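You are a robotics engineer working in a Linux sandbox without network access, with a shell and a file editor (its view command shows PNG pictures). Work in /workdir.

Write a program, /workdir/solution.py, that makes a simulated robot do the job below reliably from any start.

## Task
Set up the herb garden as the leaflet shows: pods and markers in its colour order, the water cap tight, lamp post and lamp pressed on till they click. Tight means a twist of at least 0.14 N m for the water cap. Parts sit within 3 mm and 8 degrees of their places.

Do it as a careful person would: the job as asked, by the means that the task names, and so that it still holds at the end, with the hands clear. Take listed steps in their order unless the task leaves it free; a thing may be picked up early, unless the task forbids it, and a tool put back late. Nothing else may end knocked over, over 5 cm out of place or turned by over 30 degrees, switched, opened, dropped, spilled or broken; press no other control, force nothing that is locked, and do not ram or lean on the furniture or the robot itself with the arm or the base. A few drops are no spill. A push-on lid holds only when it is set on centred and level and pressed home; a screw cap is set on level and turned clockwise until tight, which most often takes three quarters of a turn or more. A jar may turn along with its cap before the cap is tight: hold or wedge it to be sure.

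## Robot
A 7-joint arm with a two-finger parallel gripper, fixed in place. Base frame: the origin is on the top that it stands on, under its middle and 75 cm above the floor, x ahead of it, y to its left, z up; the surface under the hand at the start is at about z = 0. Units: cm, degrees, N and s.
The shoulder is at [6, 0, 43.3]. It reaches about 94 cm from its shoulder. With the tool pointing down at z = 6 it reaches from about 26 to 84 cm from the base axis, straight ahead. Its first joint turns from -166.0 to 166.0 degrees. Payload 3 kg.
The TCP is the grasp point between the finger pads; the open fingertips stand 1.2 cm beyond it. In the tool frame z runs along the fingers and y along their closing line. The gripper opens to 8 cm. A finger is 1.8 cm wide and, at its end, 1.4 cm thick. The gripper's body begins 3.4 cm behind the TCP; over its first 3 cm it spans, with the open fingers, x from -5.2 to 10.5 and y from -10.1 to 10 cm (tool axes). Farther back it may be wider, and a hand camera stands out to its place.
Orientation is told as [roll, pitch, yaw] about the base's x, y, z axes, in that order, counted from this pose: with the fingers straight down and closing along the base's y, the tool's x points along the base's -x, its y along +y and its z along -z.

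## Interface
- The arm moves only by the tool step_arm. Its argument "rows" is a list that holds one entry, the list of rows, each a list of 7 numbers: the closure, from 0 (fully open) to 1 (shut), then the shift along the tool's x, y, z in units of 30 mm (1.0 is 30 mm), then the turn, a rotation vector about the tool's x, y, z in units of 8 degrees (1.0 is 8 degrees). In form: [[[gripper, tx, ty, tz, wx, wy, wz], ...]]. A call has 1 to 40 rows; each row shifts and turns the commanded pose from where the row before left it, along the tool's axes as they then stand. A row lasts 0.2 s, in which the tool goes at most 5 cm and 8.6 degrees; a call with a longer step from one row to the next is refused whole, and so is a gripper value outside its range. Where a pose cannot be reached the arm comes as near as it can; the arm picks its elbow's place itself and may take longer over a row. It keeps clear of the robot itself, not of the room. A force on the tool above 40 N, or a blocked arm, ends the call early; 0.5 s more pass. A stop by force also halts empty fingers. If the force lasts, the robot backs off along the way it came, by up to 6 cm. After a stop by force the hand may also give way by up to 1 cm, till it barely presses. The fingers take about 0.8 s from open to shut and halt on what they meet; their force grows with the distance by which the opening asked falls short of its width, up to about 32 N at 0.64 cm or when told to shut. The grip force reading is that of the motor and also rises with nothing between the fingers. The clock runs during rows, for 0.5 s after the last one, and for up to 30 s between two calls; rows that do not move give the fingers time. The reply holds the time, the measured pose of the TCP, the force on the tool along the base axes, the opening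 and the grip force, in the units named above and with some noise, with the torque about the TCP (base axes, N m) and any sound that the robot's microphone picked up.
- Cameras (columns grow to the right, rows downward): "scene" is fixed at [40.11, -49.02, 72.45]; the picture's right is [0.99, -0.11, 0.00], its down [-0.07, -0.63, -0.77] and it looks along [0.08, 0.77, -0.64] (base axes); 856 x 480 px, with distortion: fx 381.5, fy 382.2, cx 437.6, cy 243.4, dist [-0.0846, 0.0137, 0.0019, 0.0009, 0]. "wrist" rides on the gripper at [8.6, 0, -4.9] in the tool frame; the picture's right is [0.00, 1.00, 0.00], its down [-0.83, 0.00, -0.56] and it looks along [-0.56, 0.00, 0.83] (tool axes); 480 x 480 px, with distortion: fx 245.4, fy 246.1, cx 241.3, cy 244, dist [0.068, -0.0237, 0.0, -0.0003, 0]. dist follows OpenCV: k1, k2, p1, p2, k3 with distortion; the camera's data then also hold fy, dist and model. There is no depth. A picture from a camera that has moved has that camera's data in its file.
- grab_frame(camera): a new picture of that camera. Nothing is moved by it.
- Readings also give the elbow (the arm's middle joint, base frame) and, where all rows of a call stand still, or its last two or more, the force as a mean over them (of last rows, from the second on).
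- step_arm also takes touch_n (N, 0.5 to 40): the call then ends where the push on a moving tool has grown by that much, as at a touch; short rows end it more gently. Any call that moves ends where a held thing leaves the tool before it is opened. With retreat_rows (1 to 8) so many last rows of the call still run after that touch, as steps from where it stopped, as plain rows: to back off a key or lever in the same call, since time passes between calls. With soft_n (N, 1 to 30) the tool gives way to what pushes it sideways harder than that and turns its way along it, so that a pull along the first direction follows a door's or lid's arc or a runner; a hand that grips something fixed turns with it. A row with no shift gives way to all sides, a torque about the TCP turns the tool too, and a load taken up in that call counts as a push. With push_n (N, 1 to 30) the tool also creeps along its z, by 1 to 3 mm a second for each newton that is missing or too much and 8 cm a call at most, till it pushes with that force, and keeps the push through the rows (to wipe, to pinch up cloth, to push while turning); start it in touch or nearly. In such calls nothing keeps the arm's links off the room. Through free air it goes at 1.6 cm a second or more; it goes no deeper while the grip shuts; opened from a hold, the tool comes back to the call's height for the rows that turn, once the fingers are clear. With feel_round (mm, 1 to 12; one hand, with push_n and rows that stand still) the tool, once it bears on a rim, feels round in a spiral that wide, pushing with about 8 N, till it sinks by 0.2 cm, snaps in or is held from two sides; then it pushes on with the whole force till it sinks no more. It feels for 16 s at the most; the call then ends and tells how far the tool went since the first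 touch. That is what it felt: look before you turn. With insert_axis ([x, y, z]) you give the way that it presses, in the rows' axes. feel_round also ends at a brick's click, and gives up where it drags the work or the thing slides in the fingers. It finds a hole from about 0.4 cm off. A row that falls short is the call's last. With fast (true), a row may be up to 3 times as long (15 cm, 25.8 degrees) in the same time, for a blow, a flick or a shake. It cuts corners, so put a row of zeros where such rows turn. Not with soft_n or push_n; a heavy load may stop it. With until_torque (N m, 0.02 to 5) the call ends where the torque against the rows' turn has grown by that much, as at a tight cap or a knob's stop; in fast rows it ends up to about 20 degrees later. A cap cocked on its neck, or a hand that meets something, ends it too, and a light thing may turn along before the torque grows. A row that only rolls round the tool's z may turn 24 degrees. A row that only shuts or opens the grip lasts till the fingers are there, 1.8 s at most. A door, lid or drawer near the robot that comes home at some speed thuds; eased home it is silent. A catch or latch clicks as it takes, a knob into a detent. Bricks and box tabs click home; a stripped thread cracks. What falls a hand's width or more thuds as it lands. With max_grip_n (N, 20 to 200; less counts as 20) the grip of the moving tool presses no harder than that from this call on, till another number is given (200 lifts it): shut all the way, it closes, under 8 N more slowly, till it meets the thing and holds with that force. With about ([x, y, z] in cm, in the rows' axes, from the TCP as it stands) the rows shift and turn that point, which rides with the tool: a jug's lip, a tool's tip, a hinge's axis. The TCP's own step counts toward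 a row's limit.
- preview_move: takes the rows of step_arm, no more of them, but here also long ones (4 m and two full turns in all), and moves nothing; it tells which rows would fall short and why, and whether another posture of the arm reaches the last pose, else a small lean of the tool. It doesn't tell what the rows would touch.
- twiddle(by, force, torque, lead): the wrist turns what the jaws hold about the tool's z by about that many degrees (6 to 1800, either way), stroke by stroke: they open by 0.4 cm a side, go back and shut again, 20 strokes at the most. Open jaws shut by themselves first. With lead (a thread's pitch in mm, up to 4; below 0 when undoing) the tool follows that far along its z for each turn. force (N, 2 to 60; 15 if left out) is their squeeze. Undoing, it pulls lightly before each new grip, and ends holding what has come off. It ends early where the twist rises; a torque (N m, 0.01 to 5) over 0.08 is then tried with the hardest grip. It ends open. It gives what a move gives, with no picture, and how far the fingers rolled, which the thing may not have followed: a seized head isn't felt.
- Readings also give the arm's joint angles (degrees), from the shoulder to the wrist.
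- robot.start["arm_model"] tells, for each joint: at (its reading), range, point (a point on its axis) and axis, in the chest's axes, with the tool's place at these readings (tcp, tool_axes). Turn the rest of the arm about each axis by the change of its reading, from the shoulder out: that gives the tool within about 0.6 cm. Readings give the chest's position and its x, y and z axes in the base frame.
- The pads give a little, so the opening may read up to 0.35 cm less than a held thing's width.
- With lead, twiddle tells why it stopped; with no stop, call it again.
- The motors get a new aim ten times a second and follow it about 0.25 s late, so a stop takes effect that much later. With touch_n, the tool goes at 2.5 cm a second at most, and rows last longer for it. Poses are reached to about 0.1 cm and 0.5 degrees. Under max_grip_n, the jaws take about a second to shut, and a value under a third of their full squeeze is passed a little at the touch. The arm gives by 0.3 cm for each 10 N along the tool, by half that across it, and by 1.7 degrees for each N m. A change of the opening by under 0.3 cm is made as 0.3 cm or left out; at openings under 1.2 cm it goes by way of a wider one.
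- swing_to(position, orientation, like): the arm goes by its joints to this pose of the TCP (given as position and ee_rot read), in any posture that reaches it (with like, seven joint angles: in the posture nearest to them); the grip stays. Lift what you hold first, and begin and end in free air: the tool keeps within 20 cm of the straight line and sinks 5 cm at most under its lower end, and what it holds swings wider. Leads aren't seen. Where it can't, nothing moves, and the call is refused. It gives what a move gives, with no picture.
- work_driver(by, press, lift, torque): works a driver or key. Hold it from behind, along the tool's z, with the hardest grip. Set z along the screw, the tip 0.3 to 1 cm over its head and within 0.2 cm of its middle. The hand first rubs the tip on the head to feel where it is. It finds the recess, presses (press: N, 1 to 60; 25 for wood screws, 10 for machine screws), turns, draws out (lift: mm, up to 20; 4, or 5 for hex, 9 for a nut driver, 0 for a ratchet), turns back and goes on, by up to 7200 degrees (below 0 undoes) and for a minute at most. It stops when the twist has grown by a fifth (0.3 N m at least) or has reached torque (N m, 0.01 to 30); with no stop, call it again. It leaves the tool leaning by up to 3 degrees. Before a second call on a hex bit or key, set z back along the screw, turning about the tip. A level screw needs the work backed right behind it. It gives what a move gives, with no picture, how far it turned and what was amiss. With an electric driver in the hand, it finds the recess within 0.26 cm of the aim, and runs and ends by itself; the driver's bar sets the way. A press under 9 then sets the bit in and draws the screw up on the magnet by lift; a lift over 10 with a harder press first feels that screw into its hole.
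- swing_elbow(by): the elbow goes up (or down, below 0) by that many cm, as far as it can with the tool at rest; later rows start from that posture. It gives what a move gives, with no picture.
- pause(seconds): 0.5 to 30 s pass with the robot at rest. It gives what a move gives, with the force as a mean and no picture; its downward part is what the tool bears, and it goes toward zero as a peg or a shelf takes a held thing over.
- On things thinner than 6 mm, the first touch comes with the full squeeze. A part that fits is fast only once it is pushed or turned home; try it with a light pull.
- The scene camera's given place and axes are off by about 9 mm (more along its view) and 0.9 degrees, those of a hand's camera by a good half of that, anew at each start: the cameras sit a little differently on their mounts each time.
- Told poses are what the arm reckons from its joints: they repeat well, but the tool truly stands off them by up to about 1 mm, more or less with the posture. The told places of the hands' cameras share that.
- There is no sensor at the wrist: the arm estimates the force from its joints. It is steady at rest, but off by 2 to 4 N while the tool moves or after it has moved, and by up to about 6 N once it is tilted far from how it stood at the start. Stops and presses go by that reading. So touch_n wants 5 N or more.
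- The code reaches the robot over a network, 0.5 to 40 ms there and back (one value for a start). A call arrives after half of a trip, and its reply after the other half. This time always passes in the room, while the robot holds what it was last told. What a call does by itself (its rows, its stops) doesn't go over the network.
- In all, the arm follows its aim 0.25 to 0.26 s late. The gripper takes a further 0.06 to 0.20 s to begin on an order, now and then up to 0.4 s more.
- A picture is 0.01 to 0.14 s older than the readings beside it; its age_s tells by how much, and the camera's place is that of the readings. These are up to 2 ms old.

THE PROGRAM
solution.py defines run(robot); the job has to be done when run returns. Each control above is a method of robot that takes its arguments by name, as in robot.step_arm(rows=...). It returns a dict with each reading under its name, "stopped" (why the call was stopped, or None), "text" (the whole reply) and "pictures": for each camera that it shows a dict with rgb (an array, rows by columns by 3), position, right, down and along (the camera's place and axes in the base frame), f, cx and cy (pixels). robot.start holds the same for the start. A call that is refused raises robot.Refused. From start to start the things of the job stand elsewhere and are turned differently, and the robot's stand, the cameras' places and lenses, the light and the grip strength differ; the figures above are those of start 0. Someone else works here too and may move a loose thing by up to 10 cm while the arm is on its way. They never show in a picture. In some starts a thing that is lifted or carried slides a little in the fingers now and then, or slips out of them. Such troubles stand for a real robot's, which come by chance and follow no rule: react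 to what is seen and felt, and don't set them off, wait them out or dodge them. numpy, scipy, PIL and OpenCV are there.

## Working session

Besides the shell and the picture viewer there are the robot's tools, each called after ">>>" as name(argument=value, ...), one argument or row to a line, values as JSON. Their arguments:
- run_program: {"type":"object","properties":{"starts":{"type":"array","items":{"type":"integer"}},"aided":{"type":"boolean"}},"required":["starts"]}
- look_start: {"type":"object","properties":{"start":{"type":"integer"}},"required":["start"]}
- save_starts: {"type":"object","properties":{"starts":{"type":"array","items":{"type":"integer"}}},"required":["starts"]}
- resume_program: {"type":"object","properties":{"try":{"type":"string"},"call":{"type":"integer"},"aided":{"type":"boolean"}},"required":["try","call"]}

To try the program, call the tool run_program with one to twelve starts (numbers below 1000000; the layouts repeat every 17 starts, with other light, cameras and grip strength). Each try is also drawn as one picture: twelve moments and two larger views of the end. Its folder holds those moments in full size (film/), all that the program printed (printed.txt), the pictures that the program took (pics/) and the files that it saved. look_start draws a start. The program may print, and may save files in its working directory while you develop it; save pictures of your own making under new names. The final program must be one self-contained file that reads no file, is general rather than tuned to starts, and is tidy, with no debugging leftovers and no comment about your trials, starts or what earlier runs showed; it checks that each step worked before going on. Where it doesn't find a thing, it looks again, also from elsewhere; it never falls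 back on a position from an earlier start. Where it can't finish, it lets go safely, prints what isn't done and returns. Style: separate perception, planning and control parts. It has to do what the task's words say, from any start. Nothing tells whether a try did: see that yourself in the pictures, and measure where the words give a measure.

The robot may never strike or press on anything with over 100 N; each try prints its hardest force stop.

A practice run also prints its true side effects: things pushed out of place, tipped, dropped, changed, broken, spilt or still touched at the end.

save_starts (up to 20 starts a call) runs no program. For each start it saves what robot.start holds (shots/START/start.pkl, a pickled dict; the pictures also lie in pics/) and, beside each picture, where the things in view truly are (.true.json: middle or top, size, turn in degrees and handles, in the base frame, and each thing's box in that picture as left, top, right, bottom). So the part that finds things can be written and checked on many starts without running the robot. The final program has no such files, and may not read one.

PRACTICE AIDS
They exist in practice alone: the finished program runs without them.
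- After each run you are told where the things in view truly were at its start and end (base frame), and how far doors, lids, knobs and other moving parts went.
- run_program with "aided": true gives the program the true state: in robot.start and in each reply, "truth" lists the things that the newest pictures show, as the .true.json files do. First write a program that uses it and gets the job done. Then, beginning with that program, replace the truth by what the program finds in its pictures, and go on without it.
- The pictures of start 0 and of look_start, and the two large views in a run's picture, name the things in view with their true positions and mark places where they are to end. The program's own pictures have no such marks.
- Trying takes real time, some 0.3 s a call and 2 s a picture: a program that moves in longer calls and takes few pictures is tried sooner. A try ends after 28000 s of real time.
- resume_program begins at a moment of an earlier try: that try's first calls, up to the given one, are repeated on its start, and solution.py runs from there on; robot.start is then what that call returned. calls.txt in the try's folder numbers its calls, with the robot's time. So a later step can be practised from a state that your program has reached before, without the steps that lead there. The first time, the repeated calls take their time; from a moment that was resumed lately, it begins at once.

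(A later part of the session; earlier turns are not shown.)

```bash
cd /workdir && ls && wc -l src/* && cat build.sh && cat src/00_head* src/10_geo* src/20_robot*
```

```text
__pycache__
build.sh
data.py
dev_run.py
dev_world.py
ed.py
ex
ex2.py
ex3.py
ex4.py
ex5.py
ex_base.py
fit0.py
kin.py
lib.py
lm.py
mont.py
olib.py
pics
runs
shots
show.sh
solution.py
src
start0
sv.sh
tmp
    14 src/00_head.py
   206 src/10_geometry.py
   138 src/20_robot_model.py
   235 src/30_kit.py
   478 src/40_perception.py
   503 src/50_planning.py
   280 src/60_control.py
   399 src/70_job.py
  2253 total
#!/bin/bash
# build.sh [dev script]: solution.py from src (plus the development helpers)
cd /workdir
if [ -z "$1" ]; then cat src/[0-9]*.py | grep -v '#dev$' > solution.py; else cat src/[0-9]*.py dev_world.py dev_run.py "$@" > solution.py; fi
python3 -m py_compile solution.py && wc -l solution.py
"""Sets up the herb garden: net pots, pods, domes, markers, float gauge, water cap, lamp post, lamp.

Parts of this file: geometry, the robot's model, the kit's model, perception, planning, control, the job.
Lengths are in cm and angles in degrees; poses are in the robot's base frame unless said otherwise.
"""
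import functools
import itertools
from dataclasses import dataclass, field, replace

import cv2
import numpy as np
from scipy.optimize import least_squares
from scipy.spatial.transform import Rotation


# ======================================================================================
# Geometry
# ======================================================================================

X, Y, Z = np.eye(3)


def unit(v):
    v = np.asarray(v, float)
    return v / np.maximum(np.linalg.norm(v, axis=-1, keepdims=True), 1e-12)


def about(axis, degrees):
    """Rotation matrices about the coordinate axis 0, 1 or 2."""
    a = np.radians(np.asarray(degrees, float))
    i, j = (axis + 1) % 3, (axis + 2) % 3
    R = np.zeros(a.shape + (3, 3))
    R[..., axis, axis] = 1
    R[..., i, i] = R[..., j, j] = np.cos(a)
    R[..., j, i] = np.sin(a)
    R[..., i, j] = -np.sin(a)
    return R


def turn(vector):
    """Rotation matrix of a rotation vector in degrees."""
    return Rotation.from_rotvec(np.radians(vector)).as_matrix()


def turn_of(R):
    return np.degrees(Rotation.from_matrix(R).as_rotvec())


def angle_between(a, b):
    return np.degrees(np.arccos(np.clip(np.dot(unit(a), unit(b)), -1, 1)))


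def turn_onto(a, b):
    """The shortest rotation that takes the direction a to the direction b."""
    axis = np.cross(a, b)
    if np.linalg.norm(axis) < 1e-9:
        axis = np.cross(a, X if abs(unit(a)[0]) < 0.9 else Y)
    return turn(unit(axis) * angle_between(a, b))


class Pose:
    def __init__(self, p=(0, 0, 0), R=None):
        self.p = np.array(p, float)
        self.R = np.eye(3) if R is None else np.array(R, float)

    def __mul__(self, other):
        return Pose(self.p + self.R @ other.p, self.R @ other.R)

    def __call__(self, points):
        return np.asarray(points, float) @ self.R.T + self.p

    def inv(self):
        return Pose(-self.R.T @ self.p, self.R.T)

    def moved(self, shift):
        return Pose(self.p + shift, self.R)

    def turned(self, R, centre=None):
        centre = self.p if centre is None else centre
        return Pose(centre + R @ (self.p - centre), R @ self.R)

    def toward(self, other, share):
        return Pose(self.p + share * (other.p - self.p), turn(share * turn_of(other.R @ self.R.T)) @ self.R)

    def gap_to(self, other):
        return np.linalg.norm(other.p - self.p), np.linalg.norm(turn_of(self.R.T @ other.R))


@dataclass
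class Solid:
    """A box, or a cylinder round its z, with half sizes and rounded edges."""
    pose: Pose
    half: np.ndarray
    round: bool = False
    fillet: float = 0.0

    def placed(self, pose):
        return Solid(pose * self.pose, self.half, self.round, self.fillet)

    def skin(self, step):
        hx, hy, hz = self.half
        if self.round:
            return self.pose(lathe_skin([(0, -hz), (hx, -hz), (hx, hz), (0, hz)], step))
        return self.pose(loft_skin([(-hx, hx, -hy, hy, -hz), (-hx, hx, -hy, hy, hz)], step))


def box(x0, x1, y0, y1, z0, z1, fillet=0.0):
    low, high = np.array([x0, y0, z0], float), np.array([x1, y1, z1], float)
    return Solid(Pose((low + high) / 2), (high - low) / 2, False, fillet)


def cylinder(radius, z0, z1, x=0.0, y=0.0):
    return Solid(Pose((x, y, (z0 + z1) / 2)), np.array([radius, radius, (z1 - z0) / 2]), True)


def spaced(a, b, step):
    a, b = np.asarray(a, float), np.asarray(b, float)
    return np.linspace(a, b, int(np.ceil(np.max(np.abs(b - a)) / step - 1e-9)) + 1)


def loft_skin(sections, step):
    """Surface points of a body given by rectangles (x0, x1, y0, y1, z)."""
    layers = np.vstack([spaced(a, b, step) for a, b in zip(sections, sections[1:])])
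    points = []
    for k, (x0, x1, y0, y1, z) in enumerate(layers):
        grid = np.stack(np.meshgrid(spaced(x0, x1, step), spaced(y0, y1, step), [z]), -1)[:, :, 0]
        if 0 < k < len(layers) - 1:
            grid = np.vstack([grid[0], grid[-1], grid[1:-1, 0], grid[1:-1, -1]])
        points.append(grid.reshape(-1, 3))
    return np.vstack(points)


def ring(radius, z, count):
    a = np.arange(count) * 2 * np.pi / count
    return np.c_[radius * np.cos(a), radius * np.sin(a), np.full(count, float(z))]


def lathe_skin(profile, step):
    """Surface points of a body turned from a profile of (radius, z)."""
    line = np.vstack([spaced(a, b, step) for a, b in zip(profile, profile[1:])])
    return np.vstack([ring(r, z, int(np.ceil(2 * np.pi * r / step)) + 1) for r, z in line])


class Cloud:
    """Surface points in small bunches, so that far bunches can be skipped."""

    def __init__(self, points, cell=2.6):
        keys = np.unique(np.floor(points / cell), axis=0, return_inverse=True)[1].ravel()
        bunches = [points[keys == k] for k in range(keys.max() + 1)]
        size = 24
        bunches = [np.resize(b[i:i + size], (size, 3)) for b in bunches for i in range(0, len(b), size)]
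        self.points = np.array(bunches)
        self.centres = (self.points.min(1) + self.points.max(1)) / 2
        self.radii = np.linalg.norm(self.points - self.centres[:, None], axis=2).max(1)
        self.middle = self.centres.mean(0)
        self.reach = (np.linalg.norm(self.centres - self.middle, axis=1) + self.radii).max()


class Obstacles:
    """Signed distances to a set of solids."""

    def __init__(self, solids):
        self.p = np.array([s.pose.p for s in solids]).reshape(-1, 3)
        self.R = np.array([s.pose.R for s in solids]).reshape(-1, 3, 3)
        self.fillet = np.array([s.fillet for s in solids], float)
        self.half = np.array([s.half for s in solids]).reshape(-1, 3) - self.fillet[:, None]
        self.round = np.array([s.round for s in solids], bool)

    def distance_to(self, index, points):
        """Distances of points[i, j] from the solid index[i]."""
        local = np.abs((points - self.p[index, None]) @ self.R[index])
        rounds = self.round[index]
        local[rounds, :, 0] = np.hypot(local[rounds, :, 0], local[rounds, :, 1])
        local[rounds, :, 1] = 0
        local -= self.half[index, None]
        x, y, z = local[..., 0], local[..., 1], local[..., 2]
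        outside = np.sqrt(np.maximum(x, 0) ** 2 + np.maximum(y, 0) ** 2 + np.maximum(z, 0) ** 2)
        return outside + np.minimum(np.maximum(np.maximum(x, y), z), 0) - self.fillet[index, None]

    def distances(self, points):
        """Distances (solids by points)."""
        return self.distance_to(np.arange(len(self.p)), np.reshape(points, (1, -1, 3)))

    def distance(self, points):
        points = np.asarray(points, float)
        return self.distances(points).min(0, initial=99.0).reshape(points.shape[:-1])

    def entry(self, eye, points, grow=0.0):
        """Where the rays from the eye through the points enter each solid (1 is at the point); infinite if they miss."""
        start, step = (eye - self.p)[:, None] @ self.R, (points - eye) @ self.R + 1e-9
        half = (self.half + self.fillet[:, None] + grow)[:, None]
        ends = (-half - start) / step, (half - start) / step
        near, far = np.minimum(*ends), np.maximum(*ends)
        o, d, radius = start[self.round, :, :2], step[self.round, :, :2], half[self.round, :, 0]
        a, b = (d * d).sum(2), (o * d).sum(2)
        root = np.sqrt(np.maximum(b * b - a * ((o * o).sum(2) - radius ** 2), 0))
        near[self.round, :, 0], far[self.round, :, 0] = (-b - root) / a, (-b + root) / a
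        near = np.maximum(np.maximum(near[..., 0], near[..., 1]), np.maximum(near[..., 2], 0))
        return np.where(near < np.minimum(np.minimum(far[..., 0], far[..., 1]), far[..., 2]), near, np.inf)

    def clearance(self, cloud, p, R, cap):
        """The least distance of a cloud at each of the poses (p, R); at most cap."""
        least = np.full(len(p), float(cap))
        for start in range(0, len(p), 64):
            pp, RR = p[start:start + 64], R[start:start + 64]
            solid, pose = np.nonzero(self.distances(pp + RR @ cloud.middle) < cloud.reach + cap)
            RT = RR.transpose(0, 2, 1)
            rough = self.distance_to(solid, (cloud.centres @ RT + pp[:, None])[pose])
            np.minimum.at(least, start + pose, (rough + cloud.radii).min(1, initial=cap))
            pair, bunch = np.nonzero((rough - cloud.radii < least[start + pose, None])
                                     & (least[start + pose, None] > 0))
            solid, pose = solid[pair], pose[pair]
            fine = self.distance_to(solid, cloud.points[bunch] @ RT[pose] + pp[pose, None])
            np.minimum.at(least, start + pose, fine.min(1, initial=cap))
        return least


def stacked(poses):
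    return np.array([t.p for t in poses]).reshape(-1, 3), np.array([t.R for t in poses]).reshape(-1, 3, 3)


# ======================================================================================
# The robot's model: kinematics and shape
# ======================================================================================

DOWN = np.diag([-1.0, 1.0, -1.0])           # the tool's axes at orientation [0, 0, 0]
SHOULDER = np.array([6.0, 0.0, 43.3])
UPPER_ARM = np.array([8.25, 0.0, 31.6])
FOREARM = np.array([-8.25, 0.0, 38.4])
WRIST = np.array([-8.8, 0.0, 20.7])
JOINT_RANGE = np.array([[-164, 164], [-99, 99], [-164, 164], [6, 174], [-164, 164], [-33, 179], [-209, 119.0]])
CAMERA = Pose((8.6, 0, -4.9), np.array([[0, 1, 0], [-0.826, 0, -0.5636], [-0.5636, 0, 0.826]]).T)
PAD_MIDDLE, PAD_HALF, TIP = 0.4, 0.8, 1.2   # along the tool's z
FULL_OPENING = 8.0
STAND = [box(-22, 14.7, -13.1, 21.8, 6.6, 10.0), cylinder(10, 0, 7, 4, 0), box(-10, 7, -10, 10, 10, 14),
         cylinder(7.1, 10, 50, 6, 0), cylinder(3.6, 10, 120, -18.5, 14.5)]

FOREARM_BALLS = np.array([[0, 0, -33, 7], [0, 0, -26, 6.5], [0, 0, -20, 6.3], [0, 4, -16, 5.5],
                          [0, 8, -11, 4.5], [0, 8, -5, 4.7], [0, 7, 0, 5.5]])
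WRIST_BALLS = np.array([[0, -1, 0, 5.8], [-4.4, 0, 0, 5.5], [-8.8, 0, -3.5, 5.3]])
# Points of the hand (tool frame), and how far the arm's own control keeps them from its first axis.
KEPT_OFF = np.array([[8.7, 0, -5.9, 11.9], [-4.1, 0, -6.2, 10.95], [0, 7.5, -6.5, 11.5], [0, -7.5, -6.5, 11.5],
                     [0, 0, -6.5, 11.5], [0, 0, -13, 12.5], [0, -6, -12.5, 11.5]])


def link_frames(q):
    """The links' axes, the elbow, the wrist and the TCP at the joint angles q (rows of seven)."""
    q = np.asarray(q, float)
    R = [about(2, q[..., 0])]
    for k in range(1, 7):
        R.append(R[-1] @ about(1 if k % 2 else 2, q[..., k]))
    elbow = SHOULDER + R[2] @ UPPER_ARM
    wrist = elbow + R[3] @ FOREARM
    return R, elbow, wrist, wrist + R[5] @ WRIST


def tool_at(q):
    R, _, _, tcp = link_frames(q)
    return Pose(tcp, R[6])


def tool_pose(p, yaw, pitch):
    """The tool with its camera on the side opposite to the yaw, and lowered by the pitch."""
    return Pose(p, about(2, yaw) @ about(1, pitch) @ DOWN)


def solve_postures(p, R, step):
    """The joint angles that reach the poses (p, R), sampled along the last joint; and the pose of each."""
    samples = np.arange(JOINT_RANGE[6, 0] + 1, JOINT_RANGE[6, 1], step)
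    index, q7 = np.repeat(np.arange(len(p)), len(samples)), np.tile(samples, len(p))
    R6 = R[index] @ about(2, -q7)
    reach = p[index] - R6 @ WRIST - SHOULDER
    a, b = np.linalg.norm(UPPER_ARM), np.linalg.norm(FOREARM)
    bend = ((reach ** 2).sum(1) - a * a - b * b) / (2 * a * b)
    q4 = np.degrees(np.arccos(np.clip(bend, -1, 1)) + np.arctan2(UPPER_ARM[0], UPPER_ARM[2])
                    - np.arctan2(FOREARM[0], FOREARM[2]))
    in4 = UPPER_ARM @ about(1, q4) + FOREARM
    in6 = np.einsum('nij,ni->nj', R6, reach)
    slant = in4[:, 2] / np.hypot(in6[:, 0], in6[:, 2])
    solvable = (abs(bend) < 1) & (abs(slant) < 1)
    index, q4, q7, R6, reach, in4, in6, slant = (v[solvable] for v in (index, q4, q7, R6, reach, in4, in6, slant))
    found = []
    for flip in (1, -1):
        q6 = np.degrees(flip * np.arccos(slant) - np.arctan2(in6[:, 0], in6[:, 2]))
        q6 = (q6 + 107) % 360 - 107
        R5 = R6 @ about(1, -q6)
        in5 = np.einsum('nij,ni->nj', R5, reach) * np.sign(in4[:, :1])
        q5 = np.degrees(np.arctan2(-in5[:, 1], in5[:, 0]))
        R3 = R5 @ about(2, -q5) @ about(1, -q4)
        for lean in (1, -1):
            q1 = np.degrees(np.arctan2(lean * R3[:, 1, 2], lean * R3[:, 0, 2]))
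            q2 = lean * np.degrees(np.arccos(np.clip(R3[:, 2, 2], -1, 1)))
            q3 = np.degrees(np.arctan2(lean * R3[:, 2, 1], -lean * R3[:, 2, 0]))
            found.append(np.c_[q1, q2, q3, q4, q5, q6, q7])
    found = np.vstack(found)
    inside = joint_room(found) > 0
    return found[inside], np.tile(index, 4)[inside]


def postures(tool, step=4.0):
    return solve_postures(tool.p[None], tool.R[None], step)[0]


def family_of(q):
    """0 for the usual wrist, 1 or 2 for one that is turned over either way, -1 for one near the singularity between."""
    roll, bend = q[..., 4], q[..., 5]
    usual = abs(roll) < 62 + 1.3 * np.clip(bend, 0, 45)
    return np.where(usual, 0, np.where(roll > 122, 1, np.where(roll < -122, 2, -1)))


def joint_room(q):
    return np.minimum(q - JOINT_RANGE[:, 0], JOINT_RANGE[:, 1] - q).min(-1)


def arm_balls(q):
    """Centres (postures by balls) and radii of balls that enclose the forearm and the wrist."""
    R, _, wrist, _ = link_frames(q)
    centres = [balls[:, :3] @ R[k].transpose(0, 2, 1) + wrist[:, None]
               for k, balls in ((4, FOREARM_BALLS), (5, WRIST_BALLS))]
    return np.concatenate(centres, 1), np.r_[FOREARM_BALLS[:, 3], WRIST_BALLS[:, 3]]


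def off_axis(points):
    return np.hypot(points[..., 0] - SHOULDER[0], points[..., 1] - SHOULDER[1])


def body_room(p, R):
    """How much nearer to the robot's body the hand may come at the poses (p, R)."""
    return (off_axis(KEPT_OFF[:, :3] @ R.transpose(0, 2, 1) + p[:, None]) - KEPT_OFF[:, 3]).min(1)


def hand_skin(step):
    camera = Solid(Pose((8.65, 0, -5.95), CAMERA.R), np.array([1.35, 1.35, 1.35]))
    stalk = Solid(Pose((4.9, 0, -7.7), about(1, -22)), np.array([2.7, 0.6, 0.6]))
    return np.vstack([
        loft_skin([(-1.9, 1.9, -9.5, 9.5, -3.4), (-2.15, 2.15, -10.1, 10.1, -5), (-2.8, 2.8, -10.3, 10.1, -10.3)], step),
        box(-5.2, -2.5, -1.5, 1.5, -8.0, -4.5).skin(step), camera.skin(step), stalk.skin(step),
        lathe_skin([(3.2, -9), (3.2, -10), (4.4, -11.2), (4.4, -15.5)], step),
        lathe_skin([(4.8, -16), (5.0, -22)], 2 * step),
        box(-3.2, 3.2, -9.3, -3, -15, -10.5).skin(1.5 * step), box(-1, 1, 4, 10, -11.8, -10).skin(step)])


def finger_skin(opening, step=0.3):
    y = opening / 2
    finger = loft_skin([(-0.9, 0.9, y, y + 1.4, TIP), (-0.9, 0.9, y, y + 1.4, -0.5),
                        (-1.05, 1.05, y + 0.7, y + 2.5, -2.2), (-1.2, 1.2, y + 1.0, y + 2.5, -3.4)], step)
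    return np.vstack([finger, finger * [1, -1, 1]])


def hand_solids(opening):
    """What of the hand stands in the camera's way."""
    y = opening / 2
    finger = [(-0.9, 0.9, y, y + 1.4, -0.9, TIP), (-1.05, 1.05, y + 0.3, y + 2.0, -1.9, -0.5), (-1.2, 1.2, y + 0.7, y + 2.5, -3.4, -1.6)]
    return [box(x0, x1, *sorted((side * y0, side * y1)), z0, z1) for x0, x1, y0, y1, z0, z1 in finger
            for side in (1, -1)] + [box(-2.1, 2.1, -10, 10, -10, -3.3)]


HAND = Cloud(hand_skin(0.55))
```

```bash
cd /workdir && cat src/30_kit*
```

```text
# ======================================================================================
# The kit's model. A part's frame has its origin under its middle, z up and y along the trough.
# ======================================================================================

@dataclass
class Body:
    """A convex piece of a thing as the camera sees it: sections (radius, z) or (half x, half y, z)."""
    sections: list
    tint: str = ''              # none: the part's own colour
    weight: float = 1.0         # how much its outline counts
    at: tuple = (0, 0, 0)
    lying: bool = True          # whether its outline shows when the thing lies on its side

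    def __post_init__(self):
        table = np.array(self.sections, float)
        self.corners = self.at + np.vstack([
            ring(s[0], s[1], 48) if len(s) == 2 else s * np.array([[1, 1, 1], [-1, 1, 1], [-1, -1, 1], [1, -1, 1]])
            for s in table])
        low, high = self.corners.min(0), self.corners.max(0)
        self.solid = Solid(Pose((low + high) / 2), (high - low) / 2, table.shape[1] == 2)


class Looks:
    """How a thing looks: its bodies, of which the first is the most telling."""

    def __init__(self, bodies, colour=''):
        self.bodies = [replace(b, tint=b.tint or colour) for b in bodies]
        self.tint, self.anchor = self.bodies[0].tint, bodies[0].solid.pose.p
        self.corners = np.vstack([b.corners[::max(len(b.corners) // 16, 1)] for b in bodies])
        self.solids = Obstacles([b.solid for b in bodies])
        self.opaque = np.array([b.tint not in ('hole', 'glass') for b in self.bodies])

    def shows(self, k, eye, points):
        """Which points of a body's outline the other bodies neither hide nor blend with."""
        others = self.opaque & (np.arange(len(self.bodies)) != k)
        if not others.any():
            return np.ones(len(points), bool)
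        alike = np.array([b.tint == self.bodies[k].tint != 'any' for b in self.bodies])
        entry = self.solids.entry(eye, points, -0.03)
        return (entry[others] > 1).all(0) & np.isinf(entry[others & alike]).all(0)


@dataclass(eq=False)
class Kind:
    name: str
    solids: list
    holds: list                 # the solids that the pads may press on
    bodies: list
    tilts: list                 # the ways in which it can rest on a top, as rotation vectors
    holder: float = 0.0         # how deep it stands in the holder that it comes in
    skews: tuple = (0,)         # angles between the closing line and the faces' normal
    across: tuple = (0, 90)     # closing lines, counted from the part's y
    pitches: tuple = tuple(range(-90, 91, 5))
    spare: float = 0.7          # room between each open pad and the part

    def __post_init__(self):
        self.round = all(s.round for s in self.solids)
        self.height = max(s.pose.p[2] + s.half[2] for s in self.solids)
        self.cloud = Cloud(np.vstack([s.skin(0.5) for s in self.solids]))


@functools.lru_cache(None)
def looks_of(kind, colour):
    return Looks(kind.bodies, colour)


POT = Kind('net pot', [cylinder(1.9, 0, 4.4), cylinder(2.6, 4.4, 5.8)], [1],
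           [Body([(2.58, 4.4), (2.58, 5.8)], 'black'), Body([(1.85, 0), (1.97, 4.4)], 'black', 0.6)],
           [0 * Y, 83 * Y, 180 * Y])
POD = Kind('pod', [cylinder(1.65, 0, 6.8)], [0],
           [Body([(1.61, 3.25), (1.61, 6.7), (1.5, 6.8)]), Body([(1.6, 0), (1.6, 3.25)], 'black', 0.2)],
           [0 * Y, 90 * Y, 180 * Y])
DOME = Kind('dome', [cylinder(2.2, 0, 4.4)], [0],
            [Body([(2.18, 4.12), (1.9, 4.4)], 'glass', lying=False),
             Body([(2.18, 0), (2.18, 4.12), (1.9, 4.4)], 'glass', 0.5)],
            [0 * Y, 90 * Y, 180 * Y])
MARKER = Kind('marker', [box(-0.22, 0.22, -0.65, 0.65, 0, 1.7), box(-0.3, 0.3, -1.8, 1.8, 1.7, 4.0)], [1],
              [Body([(0.27, 1.75, 1.72), (0.27, 1.75, 4.0)]), Body([(0.22, 0.65, 0), (0.22, 0.65, 1.7)], weight=0.3)],
              [90 * Y], holder=1.5, skews=(0, -28, -24, -20, 20, 24, 28), pitches=tuple(range(-44, 61, 4)), spare=0.4)
GAUGE = Kind('float gauge', [cylinder(0.6, 0, 10)], [0], [Body([(0.59, 0), (0.59, 10)], 'orange')], [90 * Y], holder=2.4)
CAP = Kind('water cap', [cylinder(1.8, 0, 1.9)], [0], [Body([(1.7, 0.05), (1.7, 1.75), (1.6, 1.9)], 'blue')], [0 * Y, 90 * Y, 180 * Y])
POST = Kind('lamp post', [box(-0.75, 0.75, -1.25, 1.25, 0, 14.9), box(-0.5, 0.5, -1.0, 1.0, 14.9, 16.8)], [0],
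            [Body([(0.35, 0.75, 16.7), (0.35, 0.75, 16.8)], 'white', 0.5), Body([(0.42, 0.87, 14.9), (0.42, 0.87, 16.7)], 'any'),
             Body([(0.72, 1.2, 2.9), (0.72, 1.2, 14.9)], 'any'), Body([(0.5, 1.0, 0), (0.5, 1.0, 2.9)], 'any', 0.5)],
            [90 * Y, 90 * X], holder=2.4, pitches=tuple(range(-90, 91, 10)))
LAMP = Kind('lamp', [box(-2, 2, -14, 14, 0, 1.4), box(-2, 2, -2.45, 2.45, 0, 2.7)], [1],
            [Body([(2, 13.95, 1.2), (2, 13.95, 1.4)], 'white'), Body([(2, 13.95, 0), (2, 13.95, 1.2)], 'any', 0.2),
             Body([(2, 2.45, 1.4), (1.95, 2.4, 2.7)], 'any', 0.6)],
            [0 * Y, 180 * Y, 90 * Y], pitches=tuple(range(-30, 46, 3)))
COLOURS = ('green', 'red', 'yellow', 'purple')
# What the kit holds; the parts that are easier to tell come first.
KIT = ([(CAP, '', 1), (GAUGE, '', 1)] + [(kind, colour, 1) for kind in (POD, MARKER) for colour in COLOURS]
       + [(LAMP, '', 1), (DOME, '', 4), (POST, '', 1), (POT, '', 4)])

# The trough's frame has its origin in the middle of its top.
TROUGH_HEIGHT = 7.6
HOLE_RADIUS = 2.02
HOLES = [np.array([-0.2, 14.8 - 7.2 * k, 0]) for k in range(4)]
SLOTS = [hole - 4.7 * X for hole in HOLES]
SOCKET = np.array([4.6, 4.0, 0])
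GAUGE_HOLE = np.array([4.0, -14.5, 0])
NECK = np.array([-2.4, -14.5, 1.3])
LAMP_ON_POST = Pose(14.9 * Z)
TROUGH_SOLIDS = [box(-6.5, 6.5, -19, 19, -TROUGH_HEIGHT, 0, fillet=0.4), cylinder(1.4, 0, NECK[2], *NECK[:2])]
TROUGH_LOOKS = Looks([Body([(HOLE_RADIUS, 0)], at=hole) for hole in HOLES] + [Body([(0.27, 0.715, 0)], at=slot) for slot in SLOTS]
                     + [Body([(0.61, 1.1, 0)], at=SOCKET), Body([(0.62, 0)], at=GAUGE_HOLE), Body([(0.98, 0)], at=NECK)], 'hole')

# The board under the trough and the leaflet that leans behind it, in the trough's frame.
BOARD_TOP = 1.2
BOARD = box(-23.2, 28.8, -38, 38, -TROUGH_HEIGHT - BOARD_TOP, -TROUGH_HEIGHT)
LEAFLET_FACE = Pose((8.8, 0, -TROUGH_HEIGHT), about(1, 36))
LEAFLET = box(-0.5, 4, -21.3, 21.3, 0, 33).placed(LEAFLET_FACE)
AREA = np.array([[-2.0, 60.0], [-33.0, 68.0]])      # where things are looked for
ROOM = [box(-60, 90, -120, 120, -5, 0), box(64, 90, -120, 120, 0, 150), box(-10, 26, -90, -34.5, 0, 25)]


@dataclass(eq=False)
class Part:
    kind: Kind
    pose: Pose
    colour: str = ''
    depth: float = 0.0          # how deep it stands in a holder or in its place
    backward: bool = False      # whether its y ran against the trough's when it was found
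    parkings: int = 0           # how often it has been set down at a station
    sure: bool = True           # False until a doubtful part has been looked at closely

    @property
    def looks(self):
        return looks_of(self.kind, self.colour)

    @property
    def middle(self):
        return self.pose(self.kind.height / 2 * Z)

    @property
    def upright(self):
        return self.pose.R[2, 2] > 0.9

    @property
    def standing(self):
        return abs(self.pose.R[2, 2]) > 0.99

    def solids(self):
        return [s.placed(self.pose) for s in self.kind.solids]

    def holder(self):
        """The block in which it stands at first."""
        half_x, half_y = {MARKER: (1.5, 2.5), GAUGE: (1.7, 1.7), POST: (1.8, 2.3)}[self.kind]
        return box(-half_x, half_x, -half_y, half_y, -0.2, self.depth).placed(self.pose)

    def __str__(self):
        return f'{self.colour} {self.kind.name}'.strip()


@dataclass(eq=False)
class Seat:
    """A place that a part is to take."""
    kind: Kind
    pose: Pose
    lead: float                 # how far the part goes in
    colour: str = ''
    part: Part = None
    tried: bool = False
    fast: bool = True           # False while it is still to be pressed or screwed home

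    def filled(self):
        return Part(self.kind, self.pose, self.colour, self.lead)


def steps_of(trough, order):
    """The leaflet's steps, each a list of seats."""
    def at(place, depth):
        return trough * Pose(place - depth * Z)

    post = at(SOCKET, 2.9)
    return [[Seat(POT, at(hole, 4.4), 4.4) for hole in HOLES],
            [Seat(POD, at(hole, 4.0), 5.4, colour) for hole, colour in zip(HOLES, order)],
            [Seat(DOME, at(hole, -0.4), 2.4) for hole in HOLES],
            [Seat(MARKER, at(slot, 1.65), 1.65, colour) for slot, colour in zip(SLOTS, order)],
            [Seat(GAUGE, at(GAUGE_HOLE, 7.24), 7.24)],
            [Seat(CAP, at(NECK, 0.5), 0.5, fast=False)],
            [Seat(POST, post, 2.9, fast=False)],
            [Seat(LAMP, post * LAMP_ON_POST, 1.9, fast=False)]]


@dataclass
class Scene:
    """All that is known of the room."""
    trough: Pose = None
    holders: list = field(default_factory=list)
    parts: list = field(default_factory=list)
    steps: list = field(default_factory=list)
    unseen: float = 26.0        # up to this height the work space counts as taken

    @property
    def seats(self):
        return [seat for step in self.steps for seat in step]

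    def loose(self):
        return [part for part in self.parts if all(seat.part is not part for seat in self.seats)]

    def missing(self):
        counts = [(kind, colour, count - sum(p.kind is kind and p.colour == colour for p in self.parts))
                  for kind, colour, count in KIT]
        return [entry for entry in counts if entry[2] > 0]

    def add(self, part):
        part.backward = part.pose.R[:, 1] @ self.trough.R[:, 1] < 0
        self.parts.append(part)
        if part.kind.holder and part.depth == part.kind.holder:
            self.holders.append(part.holder())

    def remove(self, part):
        self.parts.remove(part)
        for seat in self.seats:
            if seat.part is part:
                seat.part, seat.fast = None, part.kind not in (CAP, POST, LAMP)

    def fixed(self):
        kit = [s.placed(self.trough) for s in TROUGH_SOLIDS + [BOARD, LEAFLET]] if self.trough else []
        return STAND + ROOM + kit + self.holders + [box(*AREA.ravel(), 0, self.unseen)] * (self.unseen > 0)

    def obstacles(self, without=None):
        return Obstacles(self.fixed() + [s for part in self.parts if part is not without for s in part.solids()])

    def levels(self, xy, margin):
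        """The heights of table, board and trough, and which of the places lie on each, give or take the margin."""
        points = np.c_[xy, np.full(len(xy), BOARD_TOP - 0.01)]
        on_board = abs(self.trough.inv()(points) - BOARD.pose.p)[:, :2] - BOARD.half[:2]
        on_trough = abs(self.trough.inv()(points))[:, :2] - TROUGH_SOLIDS[0].half[:2]
        on_board, on_trough = on_board.max(1), on_trough.max(1)
        return [(0.0, on_board > -margin), (BOARD_TOP, (on_board < margin) & (on_trough > -margin)),
                (BOARD_TOP + TROUGH_HEIGHT, on_trough < margin)]
```

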